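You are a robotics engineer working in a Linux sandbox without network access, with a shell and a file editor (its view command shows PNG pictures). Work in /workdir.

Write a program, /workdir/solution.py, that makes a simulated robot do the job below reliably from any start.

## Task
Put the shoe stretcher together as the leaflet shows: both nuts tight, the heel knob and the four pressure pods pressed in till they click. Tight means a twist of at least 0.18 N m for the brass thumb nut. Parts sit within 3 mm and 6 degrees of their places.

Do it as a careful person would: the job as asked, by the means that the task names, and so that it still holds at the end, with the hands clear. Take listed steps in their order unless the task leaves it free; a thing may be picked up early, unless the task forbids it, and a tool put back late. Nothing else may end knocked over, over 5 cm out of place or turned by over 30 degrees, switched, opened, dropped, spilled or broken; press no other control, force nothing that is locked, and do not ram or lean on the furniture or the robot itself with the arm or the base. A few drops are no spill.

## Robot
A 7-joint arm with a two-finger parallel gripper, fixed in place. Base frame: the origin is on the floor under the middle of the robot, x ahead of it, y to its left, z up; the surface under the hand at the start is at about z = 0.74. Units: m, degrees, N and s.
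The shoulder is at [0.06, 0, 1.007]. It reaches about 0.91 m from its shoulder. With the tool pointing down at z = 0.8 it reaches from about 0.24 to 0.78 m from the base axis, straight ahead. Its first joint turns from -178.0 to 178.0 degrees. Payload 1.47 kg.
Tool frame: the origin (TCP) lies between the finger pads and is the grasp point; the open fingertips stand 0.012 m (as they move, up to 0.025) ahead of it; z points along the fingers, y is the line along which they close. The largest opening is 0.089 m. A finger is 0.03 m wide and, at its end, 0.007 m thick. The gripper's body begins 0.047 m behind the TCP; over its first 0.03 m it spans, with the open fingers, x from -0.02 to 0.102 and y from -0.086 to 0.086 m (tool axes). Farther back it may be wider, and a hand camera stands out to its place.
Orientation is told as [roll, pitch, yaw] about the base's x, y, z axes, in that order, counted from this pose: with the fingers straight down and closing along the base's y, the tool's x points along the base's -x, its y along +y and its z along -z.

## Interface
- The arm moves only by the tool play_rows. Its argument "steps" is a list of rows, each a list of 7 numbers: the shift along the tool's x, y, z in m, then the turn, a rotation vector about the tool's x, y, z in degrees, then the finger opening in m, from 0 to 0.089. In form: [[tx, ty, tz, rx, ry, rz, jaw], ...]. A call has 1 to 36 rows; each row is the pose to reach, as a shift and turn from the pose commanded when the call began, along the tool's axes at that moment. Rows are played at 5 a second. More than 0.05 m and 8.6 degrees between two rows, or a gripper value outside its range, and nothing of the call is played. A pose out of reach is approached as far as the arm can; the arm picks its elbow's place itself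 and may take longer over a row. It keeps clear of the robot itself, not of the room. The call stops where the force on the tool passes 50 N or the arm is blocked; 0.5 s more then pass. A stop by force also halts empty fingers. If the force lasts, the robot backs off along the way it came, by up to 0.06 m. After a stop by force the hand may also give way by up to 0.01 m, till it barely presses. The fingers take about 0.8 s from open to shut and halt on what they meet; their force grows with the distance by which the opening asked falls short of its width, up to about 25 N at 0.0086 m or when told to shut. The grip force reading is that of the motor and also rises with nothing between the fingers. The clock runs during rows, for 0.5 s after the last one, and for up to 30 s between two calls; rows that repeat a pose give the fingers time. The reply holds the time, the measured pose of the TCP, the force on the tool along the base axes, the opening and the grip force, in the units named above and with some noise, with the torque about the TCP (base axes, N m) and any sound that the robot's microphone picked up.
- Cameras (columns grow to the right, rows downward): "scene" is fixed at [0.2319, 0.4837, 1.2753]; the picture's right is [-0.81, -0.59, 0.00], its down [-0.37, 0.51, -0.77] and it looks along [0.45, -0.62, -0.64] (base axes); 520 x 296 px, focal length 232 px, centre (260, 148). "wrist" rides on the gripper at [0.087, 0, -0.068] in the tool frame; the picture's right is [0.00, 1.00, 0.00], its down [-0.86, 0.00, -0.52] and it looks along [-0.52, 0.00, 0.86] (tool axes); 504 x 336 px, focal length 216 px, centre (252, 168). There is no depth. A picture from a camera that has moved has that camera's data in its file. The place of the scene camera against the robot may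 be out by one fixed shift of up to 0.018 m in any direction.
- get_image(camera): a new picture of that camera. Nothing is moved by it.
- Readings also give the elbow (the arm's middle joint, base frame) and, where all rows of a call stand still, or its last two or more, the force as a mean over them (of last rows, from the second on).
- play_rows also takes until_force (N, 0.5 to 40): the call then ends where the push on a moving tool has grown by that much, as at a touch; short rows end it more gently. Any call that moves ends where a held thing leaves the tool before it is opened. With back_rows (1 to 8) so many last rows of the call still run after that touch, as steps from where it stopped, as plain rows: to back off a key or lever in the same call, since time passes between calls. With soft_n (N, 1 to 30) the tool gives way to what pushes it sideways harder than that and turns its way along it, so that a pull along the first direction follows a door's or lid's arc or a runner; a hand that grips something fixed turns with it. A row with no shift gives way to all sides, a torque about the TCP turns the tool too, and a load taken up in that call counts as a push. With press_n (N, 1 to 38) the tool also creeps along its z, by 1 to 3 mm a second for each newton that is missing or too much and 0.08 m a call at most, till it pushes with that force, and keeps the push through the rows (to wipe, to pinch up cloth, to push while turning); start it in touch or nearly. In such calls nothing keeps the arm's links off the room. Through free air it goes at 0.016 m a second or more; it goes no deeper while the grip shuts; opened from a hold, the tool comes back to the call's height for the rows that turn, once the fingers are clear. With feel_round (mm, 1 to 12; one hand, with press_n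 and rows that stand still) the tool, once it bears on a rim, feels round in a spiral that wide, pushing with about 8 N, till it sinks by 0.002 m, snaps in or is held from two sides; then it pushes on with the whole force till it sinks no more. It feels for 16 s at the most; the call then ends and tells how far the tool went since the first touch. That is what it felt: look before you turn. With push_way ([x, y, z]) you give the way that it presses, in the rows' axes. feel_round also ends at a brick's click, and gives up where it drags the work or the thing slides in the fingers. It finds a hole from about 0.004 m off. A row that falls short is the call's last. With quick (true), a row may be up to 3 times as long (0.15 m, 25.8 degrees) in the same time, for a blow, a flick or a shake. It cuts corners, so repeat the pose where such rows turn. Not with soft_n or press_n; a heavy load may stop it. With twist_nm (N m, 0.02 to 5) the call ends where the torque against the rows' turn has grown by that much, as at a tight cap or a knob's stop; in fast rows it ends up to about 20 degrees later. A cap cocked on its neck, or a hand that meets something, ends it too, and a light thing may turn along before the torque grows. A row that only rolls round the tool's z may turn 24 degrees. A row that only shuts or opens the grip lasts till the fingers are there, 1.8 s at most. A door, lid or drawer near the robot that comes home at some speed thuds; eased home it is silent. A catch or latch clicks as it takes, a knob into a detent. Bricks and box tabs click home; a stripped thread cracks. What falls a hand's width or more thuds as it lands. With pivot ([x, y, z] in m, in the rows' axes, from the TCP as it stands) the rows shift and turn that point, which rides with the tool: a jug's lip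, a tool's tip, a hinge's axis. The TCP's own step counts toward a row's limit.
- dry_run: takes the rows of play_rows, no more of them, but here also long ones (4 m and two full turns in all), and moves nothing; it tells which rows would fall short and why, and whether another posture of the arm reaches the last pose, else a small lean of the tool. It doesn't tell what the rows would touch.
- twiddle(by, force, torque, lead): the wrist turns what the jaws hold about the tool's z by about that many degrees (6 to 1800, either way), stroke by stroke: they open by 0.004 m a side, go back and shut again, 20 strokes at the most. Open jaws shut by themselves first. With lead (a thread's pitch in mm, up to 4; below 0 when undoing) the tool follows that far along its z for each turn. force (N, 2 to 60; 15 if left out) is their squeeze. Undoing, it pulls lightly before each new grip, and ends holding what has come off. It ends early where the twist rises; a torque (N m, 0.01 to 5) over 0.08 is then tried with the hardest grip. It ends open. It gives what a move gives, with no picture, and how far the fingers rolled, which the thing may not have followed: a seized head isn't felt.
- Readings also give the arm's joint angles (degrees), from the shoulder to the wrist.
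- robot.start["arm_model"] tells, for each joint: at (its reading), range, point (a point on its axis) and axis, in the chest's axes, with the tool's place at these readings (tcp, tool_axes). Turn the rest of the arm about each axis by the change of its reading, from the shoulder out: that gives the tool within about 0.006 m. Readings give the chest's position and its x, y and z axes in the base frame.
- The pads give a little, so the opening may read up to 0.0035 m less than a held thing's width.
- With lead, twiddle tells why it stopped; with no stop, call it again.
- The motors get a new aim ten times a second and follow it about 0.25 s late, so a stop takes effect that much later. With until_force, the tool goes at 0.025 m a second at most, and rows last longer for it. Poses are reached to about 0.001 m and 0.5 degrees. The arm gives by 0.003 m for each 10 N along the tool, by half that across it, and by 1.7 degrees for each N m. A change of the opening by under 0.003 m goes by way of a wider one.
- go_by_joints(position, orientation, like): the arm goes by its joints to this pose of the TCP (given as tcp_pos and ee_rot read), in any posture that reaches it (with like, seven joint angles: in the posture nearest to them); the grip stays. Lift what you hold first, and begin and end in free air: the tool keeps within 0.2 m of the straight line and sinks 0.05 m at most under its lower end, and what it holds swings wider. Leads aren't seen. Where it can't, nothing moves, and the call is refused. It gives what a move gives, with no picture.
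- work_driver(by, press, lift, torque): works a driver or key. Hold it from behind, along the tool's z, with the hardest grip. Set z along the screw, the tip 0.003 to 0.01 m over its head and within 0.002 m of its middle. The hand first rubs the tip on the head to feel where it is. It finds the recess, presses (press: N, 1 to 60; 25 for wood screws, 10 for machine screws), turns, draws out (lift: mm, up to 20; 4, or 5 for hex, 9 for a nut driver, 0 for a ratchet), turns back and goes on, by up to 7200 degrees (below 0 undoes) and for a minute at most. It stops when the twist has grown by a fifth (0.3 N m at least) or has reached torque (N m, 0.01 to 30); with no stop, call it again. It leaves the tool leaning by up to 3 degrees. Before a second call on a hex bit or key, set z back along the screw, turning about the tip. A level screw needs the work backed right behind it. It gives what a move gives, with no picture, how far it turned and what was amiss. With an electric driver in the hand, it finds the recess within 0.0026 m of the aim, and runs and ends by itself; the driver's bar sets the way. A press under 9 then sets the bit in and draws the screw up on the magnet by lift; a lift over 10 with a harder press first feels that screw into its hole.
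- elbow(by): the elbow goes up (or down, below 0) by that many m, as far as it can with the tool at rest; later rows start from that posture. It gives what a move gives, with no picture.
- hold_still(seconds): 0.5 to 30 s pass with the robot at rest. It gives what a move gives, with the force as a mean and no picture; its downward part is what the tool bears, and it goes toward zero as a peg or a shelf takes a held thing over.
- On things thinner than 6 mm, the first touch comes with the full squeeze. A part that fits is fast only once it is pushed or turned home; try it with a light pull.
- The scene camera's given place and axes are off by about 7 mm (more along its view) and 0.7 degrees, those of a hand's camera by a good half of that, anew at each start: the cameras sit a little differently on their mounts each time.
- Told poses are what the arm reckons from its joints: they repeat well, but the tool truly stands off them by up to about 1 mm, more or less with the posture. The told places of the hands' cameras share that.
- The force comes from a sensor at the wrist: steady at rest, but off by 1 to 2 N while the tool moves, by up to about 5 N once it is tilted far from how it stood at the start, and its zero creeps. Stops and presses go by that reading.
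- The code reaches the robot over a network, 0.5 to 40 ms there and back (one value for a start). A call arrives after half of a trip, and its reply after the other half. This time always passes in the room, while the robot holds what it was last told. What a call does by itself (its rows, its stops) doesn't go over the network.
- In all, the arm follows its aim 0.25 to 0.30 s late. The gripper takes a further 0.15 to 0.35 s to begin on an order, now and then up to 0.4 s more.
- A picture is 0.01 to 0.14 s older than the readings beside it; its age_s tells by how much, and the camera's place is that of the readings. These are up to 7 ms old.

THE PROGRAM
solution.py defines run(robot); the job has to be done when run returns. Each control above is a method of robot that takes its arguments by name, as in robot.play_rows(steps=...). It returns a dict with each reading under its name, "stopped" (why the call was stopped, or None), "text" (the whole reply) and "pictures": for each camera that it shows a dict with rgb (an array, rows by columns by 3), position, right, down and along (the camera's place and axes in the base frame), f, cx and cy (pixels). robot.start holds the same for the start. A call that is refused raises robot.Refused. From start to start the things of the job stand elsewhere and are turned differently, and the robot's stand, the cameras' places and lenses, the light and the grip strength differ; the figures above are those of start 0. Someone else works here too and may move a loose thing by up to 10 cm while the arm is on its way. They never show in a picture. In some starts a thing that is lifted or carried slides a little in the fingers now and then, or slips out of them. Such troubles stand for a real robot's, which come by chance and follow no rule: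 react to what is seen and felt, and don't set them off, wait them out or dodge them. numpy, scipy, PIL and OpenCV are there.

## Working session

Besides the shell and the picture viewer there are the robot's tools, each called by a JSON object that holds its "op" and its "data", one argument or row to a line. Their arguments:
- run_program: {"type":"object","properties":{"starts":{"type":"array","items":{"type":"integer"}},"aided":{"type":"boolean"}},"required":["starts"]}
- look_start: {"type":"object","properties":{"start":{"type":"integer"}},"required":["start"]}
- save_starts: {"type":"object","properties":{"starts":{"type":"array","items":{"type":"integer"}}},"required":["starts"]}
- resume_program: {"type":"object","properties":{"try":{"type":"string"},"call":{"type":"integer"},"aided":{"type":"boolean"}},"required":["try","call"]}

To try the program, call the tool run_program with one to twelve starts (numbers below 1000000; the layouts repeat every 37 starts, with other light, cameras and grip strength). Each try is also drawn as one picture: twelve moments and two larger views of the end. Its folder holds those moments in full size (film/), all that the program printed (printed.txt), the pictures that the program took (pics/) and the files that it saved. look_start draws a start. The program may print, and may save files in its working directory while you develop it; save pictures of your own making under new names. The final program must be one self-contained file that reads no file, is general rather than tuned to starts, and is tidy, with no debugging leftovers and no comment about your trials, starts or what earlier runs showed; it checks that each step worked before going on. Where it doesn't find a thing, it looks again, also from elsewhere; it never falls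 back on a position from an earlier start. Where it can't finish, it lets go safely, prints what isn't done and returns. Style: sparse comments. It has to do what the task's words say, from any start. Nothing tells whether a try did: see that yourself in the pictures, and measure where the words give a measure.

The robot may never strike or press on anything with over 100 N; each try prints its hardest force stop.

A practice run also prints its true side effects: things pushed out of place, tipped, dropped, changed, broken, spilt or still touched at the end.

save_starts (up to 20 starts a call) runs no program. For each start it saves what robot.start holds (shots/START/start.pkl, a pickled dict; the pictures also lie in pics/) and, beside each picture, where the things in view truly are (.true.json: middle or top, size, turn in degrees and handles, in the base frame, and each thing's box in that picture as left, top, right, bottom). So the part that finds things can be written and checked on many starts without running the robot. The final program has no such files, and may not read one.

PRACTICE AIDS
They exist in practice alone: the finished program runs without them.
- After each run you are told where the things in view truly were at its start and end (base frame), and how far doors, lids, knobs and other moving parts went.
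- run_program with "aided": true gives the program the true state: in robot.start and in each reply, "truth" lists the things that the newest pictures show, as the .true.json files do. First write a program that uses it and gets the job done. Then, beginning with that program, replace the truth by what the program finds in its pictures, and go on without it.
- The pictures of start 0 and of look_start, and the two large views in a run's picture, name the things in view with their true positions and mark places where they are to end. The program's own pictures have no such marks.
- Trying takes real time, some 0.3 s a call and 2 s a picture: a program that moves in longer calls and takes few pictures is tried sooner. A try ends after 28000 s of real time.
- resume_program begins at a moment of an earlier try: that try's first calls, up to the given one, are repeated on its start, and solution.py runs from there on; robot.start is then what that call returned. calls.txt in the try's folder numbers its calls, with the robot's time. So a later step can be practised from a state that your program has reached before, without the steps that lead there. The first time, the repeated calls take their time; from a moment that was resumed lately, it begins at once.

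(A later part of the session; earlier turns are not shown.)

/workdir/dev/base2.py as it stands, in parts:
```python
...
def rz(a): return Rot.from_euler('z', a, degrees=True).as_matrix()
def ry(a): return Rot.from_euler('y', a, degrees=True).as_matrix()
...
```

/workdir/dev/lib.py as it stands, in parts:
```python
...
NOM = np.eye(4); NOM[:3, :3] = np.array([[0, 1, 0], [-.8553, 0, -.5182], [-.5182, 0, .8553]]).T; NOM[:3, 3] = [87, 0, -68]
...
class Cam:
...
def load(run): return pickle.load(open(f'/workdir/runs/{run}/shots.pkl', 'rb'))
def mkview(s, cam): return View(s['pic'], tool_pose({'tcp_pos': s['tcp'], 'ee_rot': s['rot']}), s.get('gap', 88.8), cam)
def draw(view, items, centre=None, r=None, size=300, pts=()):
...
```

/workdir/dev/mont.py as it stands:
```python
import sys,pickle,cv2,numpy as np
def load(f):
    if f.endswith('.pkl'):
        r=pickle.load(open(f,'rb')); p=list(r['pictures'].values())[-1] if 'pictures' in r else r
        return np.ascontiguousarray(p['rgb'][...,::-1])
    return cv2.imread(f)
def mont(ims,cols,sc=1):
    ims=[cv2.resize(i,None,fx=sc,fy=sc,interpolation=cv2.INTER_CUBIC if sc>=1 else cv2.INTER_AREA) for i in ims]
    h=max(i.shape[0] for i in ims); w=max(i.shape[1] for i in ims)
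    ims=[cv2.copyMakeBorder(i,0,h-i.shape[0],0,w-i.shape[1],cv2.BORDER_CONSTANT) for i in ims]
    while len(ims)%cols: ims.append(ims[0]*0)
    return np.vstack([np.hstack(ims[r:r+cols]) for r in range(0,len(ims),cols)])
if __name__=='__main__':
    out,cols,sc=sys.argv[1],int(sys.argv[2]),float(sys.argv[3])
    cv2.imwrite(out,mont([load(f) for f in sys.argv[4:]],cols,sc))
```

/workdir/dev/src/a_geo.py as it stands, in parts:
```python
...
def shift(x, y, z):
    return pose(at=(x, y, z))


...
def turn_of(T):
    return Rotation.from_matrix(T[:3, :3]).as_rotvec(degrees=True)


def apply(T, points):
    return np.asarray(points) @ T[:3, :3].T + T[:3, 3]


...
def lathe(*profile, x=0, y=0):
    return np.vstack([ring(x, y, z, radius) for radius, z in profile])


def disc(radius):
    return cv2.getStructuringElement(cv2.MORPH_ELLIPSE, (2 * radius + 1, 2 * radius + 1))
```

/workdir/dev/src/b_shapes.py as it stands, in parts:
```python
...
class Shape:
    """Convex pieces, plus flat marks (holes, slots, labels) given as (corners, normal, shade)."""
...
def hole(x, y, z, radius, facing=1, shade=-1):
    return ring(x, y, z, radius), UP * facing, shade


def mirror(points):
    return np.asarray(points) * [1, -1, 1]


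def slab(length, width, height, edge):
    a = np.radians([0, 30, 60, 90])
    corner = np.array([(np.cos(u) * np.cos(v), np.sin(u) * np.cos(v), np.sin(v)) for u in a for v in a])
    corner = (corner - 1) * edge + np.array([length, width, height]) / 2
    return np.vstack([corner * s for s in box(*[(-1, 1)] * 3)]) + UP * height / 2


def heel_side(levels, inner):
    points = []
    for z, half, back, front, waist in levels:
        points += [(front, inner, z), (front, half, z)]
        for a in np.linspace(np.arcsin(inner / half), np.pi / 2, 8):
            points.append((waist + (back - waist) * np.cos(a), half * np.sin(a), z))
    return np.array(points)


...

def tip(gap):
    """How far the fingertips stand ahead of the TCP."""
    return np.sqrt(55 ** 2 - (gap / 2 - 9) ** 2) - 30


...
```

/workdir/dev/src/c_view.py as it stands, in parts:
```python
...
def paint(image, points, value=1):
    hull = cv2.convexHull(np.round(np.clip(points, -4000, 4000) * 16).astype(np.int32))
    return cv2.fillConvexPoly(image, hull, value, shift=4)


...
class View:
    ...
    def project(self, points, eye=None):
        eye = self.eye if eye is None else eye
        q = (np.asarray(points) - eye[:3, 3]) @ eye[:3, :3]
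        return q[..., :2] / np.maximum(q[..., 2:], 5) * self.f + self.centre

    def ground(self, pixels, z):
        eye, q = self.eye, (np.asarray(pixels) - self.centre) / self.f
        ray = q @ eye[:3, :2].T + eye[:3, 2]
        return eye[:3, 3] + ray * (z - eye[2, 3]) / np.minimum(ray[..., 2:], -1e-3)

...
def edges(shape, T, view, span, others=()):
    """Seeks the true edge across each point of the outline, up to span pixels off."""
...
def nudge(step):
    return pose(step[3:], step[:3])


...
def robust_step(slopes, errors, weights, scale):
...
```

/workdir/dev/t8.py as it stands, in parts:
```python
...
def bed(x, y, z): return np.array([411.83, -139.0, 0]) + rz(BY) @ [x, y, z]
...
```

View /workdir/pics/m1.png

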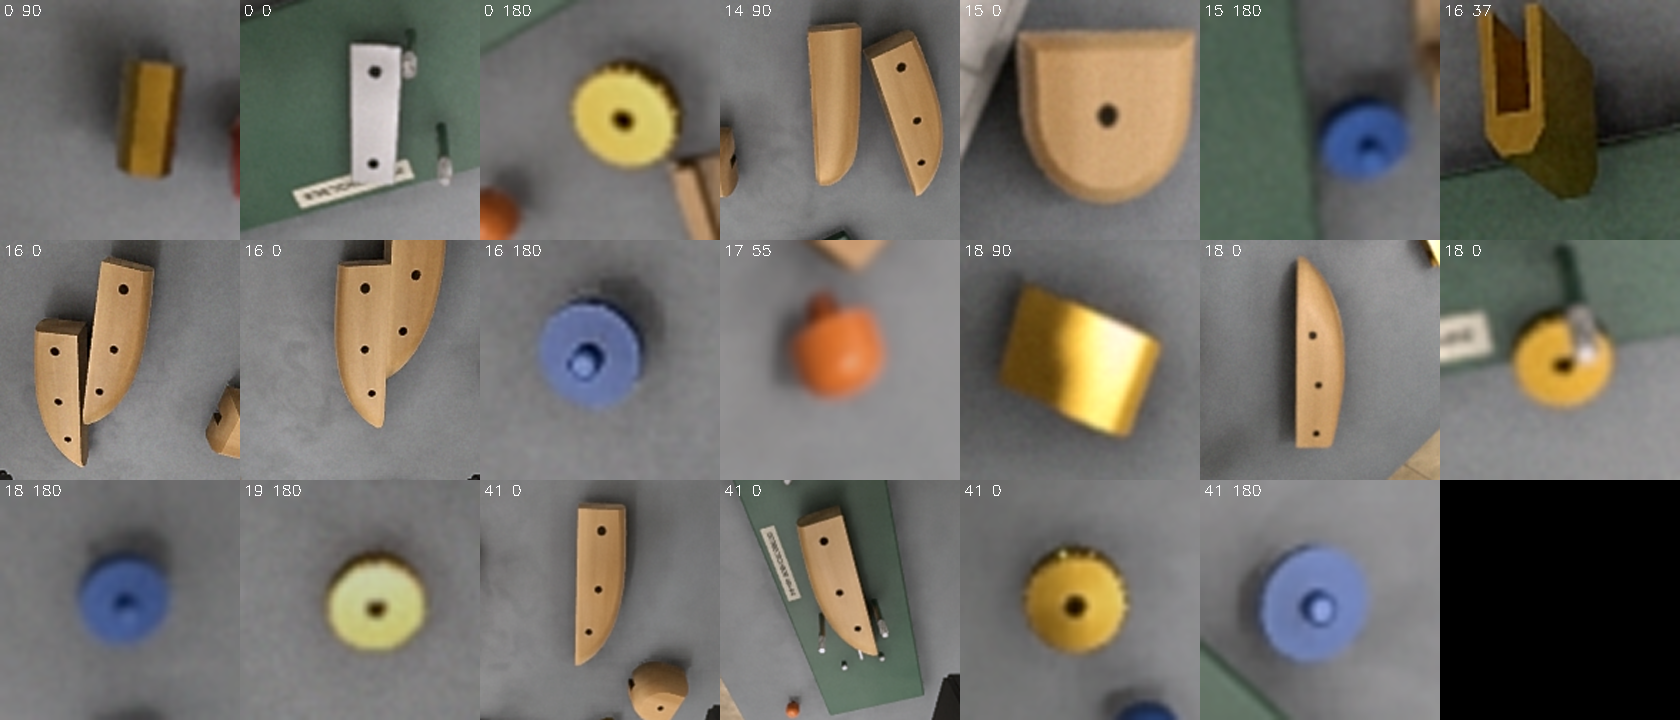

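```bash
cd /workdir; export OMP_NUM_THREADS=1 OPENBLAS_NUM_THREADS=1
python3 - <<'E'
s=open('dev/src/b_shapes.py').read()
a=s.index('def heel_side'); b=s.index('def tip(gap)')
s=s[:a]+'''def on_side(points):
    """The turns in which a turned part with this profile can lie."""
    flat = points[np.abs(points[:, 1]) < 1e-6][:, [0, 2]]
    hull = ConvexHull(flat)
    return [(0, np.degrees(np.arctan2(x, -z)), 0) for (x, z, _), ends in zip(hull.equations, hull.simplices)
            if x > 0.1 and norm(np.subtract(*flat[ends])) > 5.5]


def plug(name, colour, pieces, width, waist):
    pieces = [*pieces, lathe((1.7, 0), (2.8, 1.5), (2.8, PEG))]
    return Shape(name, colour, pieces, axis=UP, rests=[UPRIGHT, OVER, *on_side(np.vstack(pieces))],
                 grips=[((0, 0, waist), Y, width)])


def heel_block():
    def side(levels, inner):
        return np.array([point for z, r in levels for point in [(0.81 * r, inner, z), (0.81 * r, r, z), *(
            (-r * np.cos(a), r * np.sin(a), z) for a in np.linspace(np.arcsin(inner / r), np.pi / 2, 8))]])

    levels = [(0, 24.8), (6, 27.1), (25, 26.3), (37.3, 24.5), (45, 19.7)]
    leg, roof = side(levels, 4.9), side(levels[2:], 0)
    return Shape('heel block', 'wood', [leg, mirror(leg), np.vstack([roof, mirror(roof)])],
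                 marks=[hole(0, 0, 45, 2.9), hole(0, 15, 0, 3.2, -1), hole(0, -15, 0, 3.2, -1),
                        (box([21.7], (-4.9, 4.9), (4, 25.5)), X, -1), (box((-24, 20), (-4.9, 4.9), [0]), -UP, -1)],
                 rests=[UPRIGHT, OVER, (0, 92, 0), (92, 0, 0), (-92, 0, 0), (0, -92, 0)],
                 grips=[((4, 0, 14), Y, 54), ((0, 0, 22.5), UP, 45), ((-2.3, 0, 20), X, 48)])


def toe_block(name, side):
    plan = np.array([(0, 0), (0, 35.6), (50, 41), (75, 39.9), (97, 36), (115, 29.3), (130, 20.4), (140, 11.2),
                     (145, 4), (145, 0)])
    levels = [(0, .978, .943), (11, 1, 1), (22.3, .964, .968), (32, .88, .89), (36, .827, .77)]
    body = np.vstack([np.c_[plan * (a, b) - (14, 17), np.full(len(plan), z)] for z, a, b in levels])
    return Shape(name, 'wood', [body * (1, side, 1)],
                 marks=[hole(0, 0, 36, 3.2), hole(44, 0, 36, 2.9), hole(82, -6 * side, 36, 2.9),
                        hole(0, 0, 0, 3.2, -1), hole(64, -6 * side, 0, 3.2, -1)],
                 rests=[UPRIGHT, OVER, (90 * side, 0, 0), (-96 * side, 0, 0), (0, -90, 0)],
                 grips=[((44, 3 * side, 22), Y, 40), ((48, -2 * side, 18), UP, 36)])


X, Y = np.eye(3)[:2]
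UPRIGHT, OVER = (0, 0, 0), (0, 180, 0)
PEG = 8
PINS = [(x, y * side, top) for x, y, top in [(24, 26, 71.5), (88, 20, 22.7), (-100, 15, 27.6)] for side in (1, -1)]
BED = Shape('stretcher bed', 'green',
            [slab(330.3, 115, 14.8, 4.5), *(box((-154.5, -145.5), (5 * s, 11.8 * s), (14, 40.6)) for s in (1, -1))],
            steel=[box((65.3, 84.3), (-1.8, 1.8), (15, 20.5)),
                   *(lathe((2.9, 15), (2.9, top), x=x, y=y) for x, y, top in PINS)],
            marks=[(box((-70.3, 0.1), (-51.2, -38.8), [15]), UP, 1), *(hole(*pin, 2.9, shade=1) for pin in PINS[2:])])
WEDGE = Shape('wedge', 'brass',
              [box((-20, 13), (-8, 8), (0, 13.6)), *(box((-20, 13), (4.3 * s, 8 * s), (0, 27)) for s in (1, -1)),
               np.vstack([box((8.7, 13), (-8, 8), (0, 27)), box([20], (-3.8, 3.8), (0, 27))])],
              marks=[(box((-20, 8.7), (-4.3, 4.3), [27]), UP, -1), (box((-10, 10), (-2.2, 2.2), [0]), -UP, -1)],
              rests=[UPRIGHT, OVER, (90, 0, 0), (-90, 0, 0), (0, -90, 0), (0, 90, 0)],
              grips=[((0, 0, 14), Y, 16.5), ((0, 0, 12), X, 40), ((0, 0, 13.5), UP, 27)])
HEEL = heel_block()
LEFT_TOE, RIGHT_TOE = toe_block('left toe block', 1), toe_block('right toe block', -1)
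LINK = Shape('link', 'steel', [], steel=[slab(77.8, 23.6, 7, 1)],
             marks=[hole(x, 0, z, 3.2, facing) for x in (-26, 26) for z, facing in [(7, 1), (0, -1)]],
             twins=[UPRIGHT, OVER, (180, 0, 0), (0, 0, 180)], grips=[((0, 0, 3.5), Y, 24)])
NUT = Shape('thumb nut', 'brass', [lathe((12.7, 0), (13.1, 1.5), (13.1, 9.3), (12.7, 10.8))],
            marks=[hole(0, 0, 10.8, 2.9), hole(0, 0, 0, 2.9, -1)], axis=UP, rests=[UPRIGHT, (0, 90, 0)],
            twins=[UPRIGHT, OVER], grips=[((0, 0, 5.4), Y, 26)])
KNOB = plug('heel knob', 'brass', [lathe((9.6, 13.7), (9.6, 21), (7.6, 22.8)), lathe((6.8, PEG), (6.8, 14))], 20, 17)
BLUE = plug('blue pod', 'blue', [lathe((10.3, 7.8), (10.3, 15.6), (8.2, 19), (4, 21))], 21, 13)
ORANGE = plug('orange pod', 'orange', [lathe((7.8, 7.8), (7.8, 16), (6.4, 19.2), (3.4, 21))], 16, 13)
SPINDLE = Shape('spindle', 'red', [apply(ry(90), lathe((8.5, -140.5), (12.6, -135), (12.6, -103), (8.8, -95.5)))],
                steel=[apply(ry(90), lathe((r, a), (r, b))) for r, a, b in [(3.7, -95.5, 140.5), (6.7, -85.5, -80)]],
                axis=X, grips=[((-18, 0, 0), Y, 8)])
RACK = Shape('pod rack', 'wood', [box((-69, 69), (-43, 43), (0, 14))])
SPINDLE_REST = Shape('spindle rest', 'wood', [box((-90, 90), (-13, 13), (0, 4)),
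                                              *(box((80 * s, 90 * s), (-18, 18), (0, 24)) for s in (1, -1))])
LINK_REST = Shape('link rest', 'wood', [box((-25, 25), (-25, 25), (0, 4)),
                                        *(box((19 * s, 25 * s), (-30, 30), (0, 11)) for s in (1, -1))])
LEAFLET = Shape('leaflet', 'paper', [np.vstack([box((0, 193), (-210, 210), [0]), box([193], (-210, 210), [265])])])
PARTS = [WEDGE, SPINDLE, HEEL, LEFT_TOE, RIGHT_TOE, LINK, NUT, KNOB, BLUE, ORANGE]
SHAPES = [*PARTS, BED, RACK, SPINDLE_REST, LINK_REST]


'''+s[b:]
open('dev/src/b_shapes.py','w').write(s)
E
cat > dev/src/d_find.py <<'E'
def calibrate(camera, T, views):
    """Finds how the camera sits on the hand, and the bed's pose, from views of the bed."""
    told = camera.mount.copy()
    for span in (12, 9, 6, 4, 3, 2, 2):
        trials = [T @ nudge(f * 0.01) @ inv(T) for f in FLAT]
        off = inv(told) @ camera.mount
        slopes, errors, weights = [np.eye(9)[3:]], [-np.r_[off[:3, 3], turn_of(off)]], [np.repeat([0.1, 5], 3)]
        for view in views:
            points, normals, found, weight, shades = edges(BED, T, view, span)
            pixels = view.project(points)
            moved = [view.project(apply(t, points)) for t in trials]
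            moved += [view.project(points, view.eye @ nudge(f * 0.01)) for f in FREE]
            slopes.append(((np.array(moved) - pixels) * normals).sum(2).T / 0.01)
            errors.append(((found - pixels) * normals).sum(1))
            weights.append(weight * (1 + np.abs(shades)))
        step = robust_step(np.vstack(slopes), np.concatenate(errors), np.concatenate(weights), span / 4)
        T, camera.mount = T @ nudge(step[:3] @ FLAT), camera.mount @ nudge(step[3:])
    return T


E
cat >> dev/lib.py <<'E'
NAMES={'stretcher bed':BED,'brass wedge':WEDGE,'screw spindle':SPINDLE,'heel block':HEEL,'hinge link':LINK,'left toe block':LEFT_TOE,'right toe block':RIGHT_TOE,'brass thumb nut':NUT,'blue pressure pod':BLUE,'orange pressure pod':ORANGE,'heel knob':KNOB,'pod rack':RACK,'spindle rest':SPINDLE_REST,'link rest':LINK_REST,'leaflet':LEAFLET}
def truepose(t):
    sh=NAMES[t['name']]; return sh, shift(*np.array(t['centre'])*1000-TABLE)@rz(t['yaw']+(90 if sh in (LINK,LINK_REST,LEAFLET) else 0))@shift(*-sh.middle)
def things(run): return [t for t in pickle.load(open(f'/workdir/runs/{run}/things.pkl','rb')) if t['name'] in NAMES]
E
cat > dev/f3.py <<'E'
exec(open('/workdir/dev/lib.py').read())
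C={}; M={}; ims=[]
for st in (1,2,3,4,5,6,7,8,9,10,11,13):
    run=f'010_start{st}'; S=load(run); cam=Cam(NOM); V=[mkview(s,cam) for s in S]; TT=[truepose(t) for t in things(run)]
    T=[t for s,t in TT if s is BED][0]; T[2,3]=0
    T=calibrate(cam,T,V[:9]); d=inv(NOM)@cam.mount; M[st]=cam.mount
    c2=Cam(NOM); calibrate(c2,T,[mkview(s,c2) for s in S[5:9]]); P=apply(inv(cam.mount),[0,0,25]); 
    print(st,d[:3,3],turn_of(d),V[0].f,'tipdiff',apply(c2.mount,P)-[0,0,25],cam.grey)
    for sh,T in TT:
        if sh.colour in('steel',): continue
        if sh in (SPINDLE_REST,LINK_REST,LEAFLET,RACK) and st in (1,2,3):
            v=min(V[9:] if sh is not LEAFLET else V[:5],key=lambda v:norm(v.project(T[:3,3])-[252,140])); ims.append(draw(v,[(sh,T)],T[:3,3],70 if sh is LINK_REST else 150,330))
        if sh in (SPINDLE_REST,LINK_REST): continue
        for v in V:
            m=np.zeros(v.free.shape,np.uint8)
            if apply(inv(v.eye),apply(T,sh.points))[:,2].min()<30: continue
            for p in sh.pieces[:1]: paint(m,v.project(apply(T,p)))
            m=(cv2.erode(m,disc(3))>0)&(v.free>0)
            if m.sum()>3: x=v.hsv[m]; C.setdefault(sh.name,[]).append(x[np.random.randint(len(x),size=100)])
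    for v in V[9:]: x=v.hsv[:180].reshape(-1,3)[::97]; C.setdefault('table',[]).append(x[x[:,1]<.15])
    v=V[2]; g=v.ground(np.dstack(np.meshgrid(np.arange(504.),np.arange(336.))),0); m=(norm(g[...,:2],axis=2)<200)&(v.hsv[...,1]>.15)&(v.hsv[...,2]>.6); C.setdefault('floor',[]).append(v.hsv[m])
for k,x in C.items():
    x=np.vstack(x); x[:,0]=(x[:,0]+60)%360-60; print(f'{k:16}',*[np.percentile(x[:,i],[3,10,50,90,97]) for i in range(3)])
pickle.dump(M,open('dev/mounts.pkl','wb')); cv2.imwrite('pics/m1.png',mont(ims,4))
E
python3 dev/f3.py
```

```text
1 [ 0.56 -0.77  6.2 ] [ 0.37 -0.19  0.22] 216.1 tipdiff [-0.03  0.06 -0.12] [92.94 92.76 88.58]
2 [-6.05  1.97 -3.16] [-0.2   0.06 -0.43] 216.1 tipdiff [-0.21 -0.16 -0.11] [121.47 124.55 119.05]
3 [-0.89  4.95 -0.42] [0.15 0.36 0.04] 216.1 tipdiff [-0.06  0.06 -0.07] [119.74 124.94 126.19]
4 [-2.22 -2.69 -1.34] [-0.   -0.08  0.14] 216.1 tipdiff [-0.06 -0.06 -0.08] [112.51 117.96 116.89]
5 [-1.58 -1.09  3.47] [ 0.52 -0.19 -0.08] 216.1 tipdiff [-0.03 -0.05 -0.04] [ 99.37 100.78  94.15]
6 [-0.61 -0.91 -2.53] [0.22 0.16 0.27] 216.1 tipdiff [-0.07  0.21 -0.08] [93.62 95.94 88.89]
7 [-0.07  1.01  3.97] [0.42 0.18 0.31] 216.1 tipdiff [-0.23 -0.19 -0.31] [126.19 129.02 126.79]
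8 [-0.21  3.72 -4.33] [ 0.33 -0.23 -0.03] 216.1 tipdiff [-0.21 -0.02 -0.07] [114.79 117.91 113.67]
9 [1.48 2.13 5.26] [-0.24  0.16  0.15] 216.1 tipdiff [-0.29 -0.1  -0.08] [109.44 115.27 114.83]
10 [ 1.12 -3.23  3.94] [-0.22  0.26 -0.05] 216.1 tipdiff [-0.19  0.05 -0.2 ] [98.46 97.14 90.2 ]
11 [-1.87 -2.47  3.09] [0.29 0.27 0.41] 216.1 tipdiff [-0.21  0.02 -0.1 ] [106.79 104.28  94.69]
13 [2.03 2.27 0.26] [0.08 0.25 0.19] 216.1 tipdiff [-0.22 -0.09 -0.11] [119.36 119.52 113.26]
stretcher bed    [ 65.4  121.31 131.2  136.57 139.48] [0.09 0.11 0.18 0.23 0.25] [0.32 0.5  0.8  1.12 1.3 ]
wedge            [33.52 37.03 40.5  42.55 43.26] [0.49 0.62 0.76 0.85 0.92] [0.45 0.52 0.67 1.04 1.4 ]
spindle          [ 1.48  2.42  4.02  5.25 12.04] [0.4  0.49 0.65 0.7  0.72] [0.56 0.67 1.06 1.39 1.6 ]
heel block       [29.49 30.21 31.42 32.68 33.2 ] [0.38 0.44 0.5  0.55 0.57] [0.62 0.8  1.24 1.6  1.71]
left toe block   [29.65 30.3  31.55 32.79 33.37] [0.41 0.44 0.49 0.54 0.56] [0.67 0.84 1.28 1.63 1.74]
right toe block  [29.99 30.56 31.91 33.03 33.6 ] [0.34 0.39 0.46 0.52 0.55] [0.63 0.78 1.43 1.78 1.92]
thumb nut        [ 36.1   38.33  40.27  49.35 227.35] [0.01 0.44 0.72 0.8  0.84] [0.5  0.62 1.17 1.88 2.07]
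blue pod         [206.81 219.6  220.98 223.27 248.74] [0.01 0.41 0.58 0.64 0.65] [0.61 0.72 1.17 1.52 1.68]
orange pod       [19.52 20.29 21.6  22.97 24.  ] [0.58 0.63 0.74 0.79 0.81] [0.81 0.93 1.48 1.87 2.05]
heel knob        [36.34 38.45 40.23 43.18 47.43] [0.17 0.44 0.73 0.79 0.82] [0.68 0.81 1.2  1.89 2.15]
pod rack         [28.14 28.99 30.43 31.92 33.22] [0.36 0.38 0.45 0.52 0.55] [0.47 0.56 1.55 1.95 2.12]
leaflet          [18.98 23.08 28.39 56.21 91.51] [0.06 0.08 0.1  0.22 0.31] [0.63 0.88 1.52 1.89 2.03]
table            [-38.87   0.81  90.37 255.68 281.74] [0.   0.   0.01 0.05 0.13] [0.61 0.74 0.97 1.22 1.36]
floor            [30.44 32.76 34.44 35.74 36.5 ] [0.18 0.24 0.3  0.32 0.34] [0.66 0.79 1.42 1.59 1.69]
```

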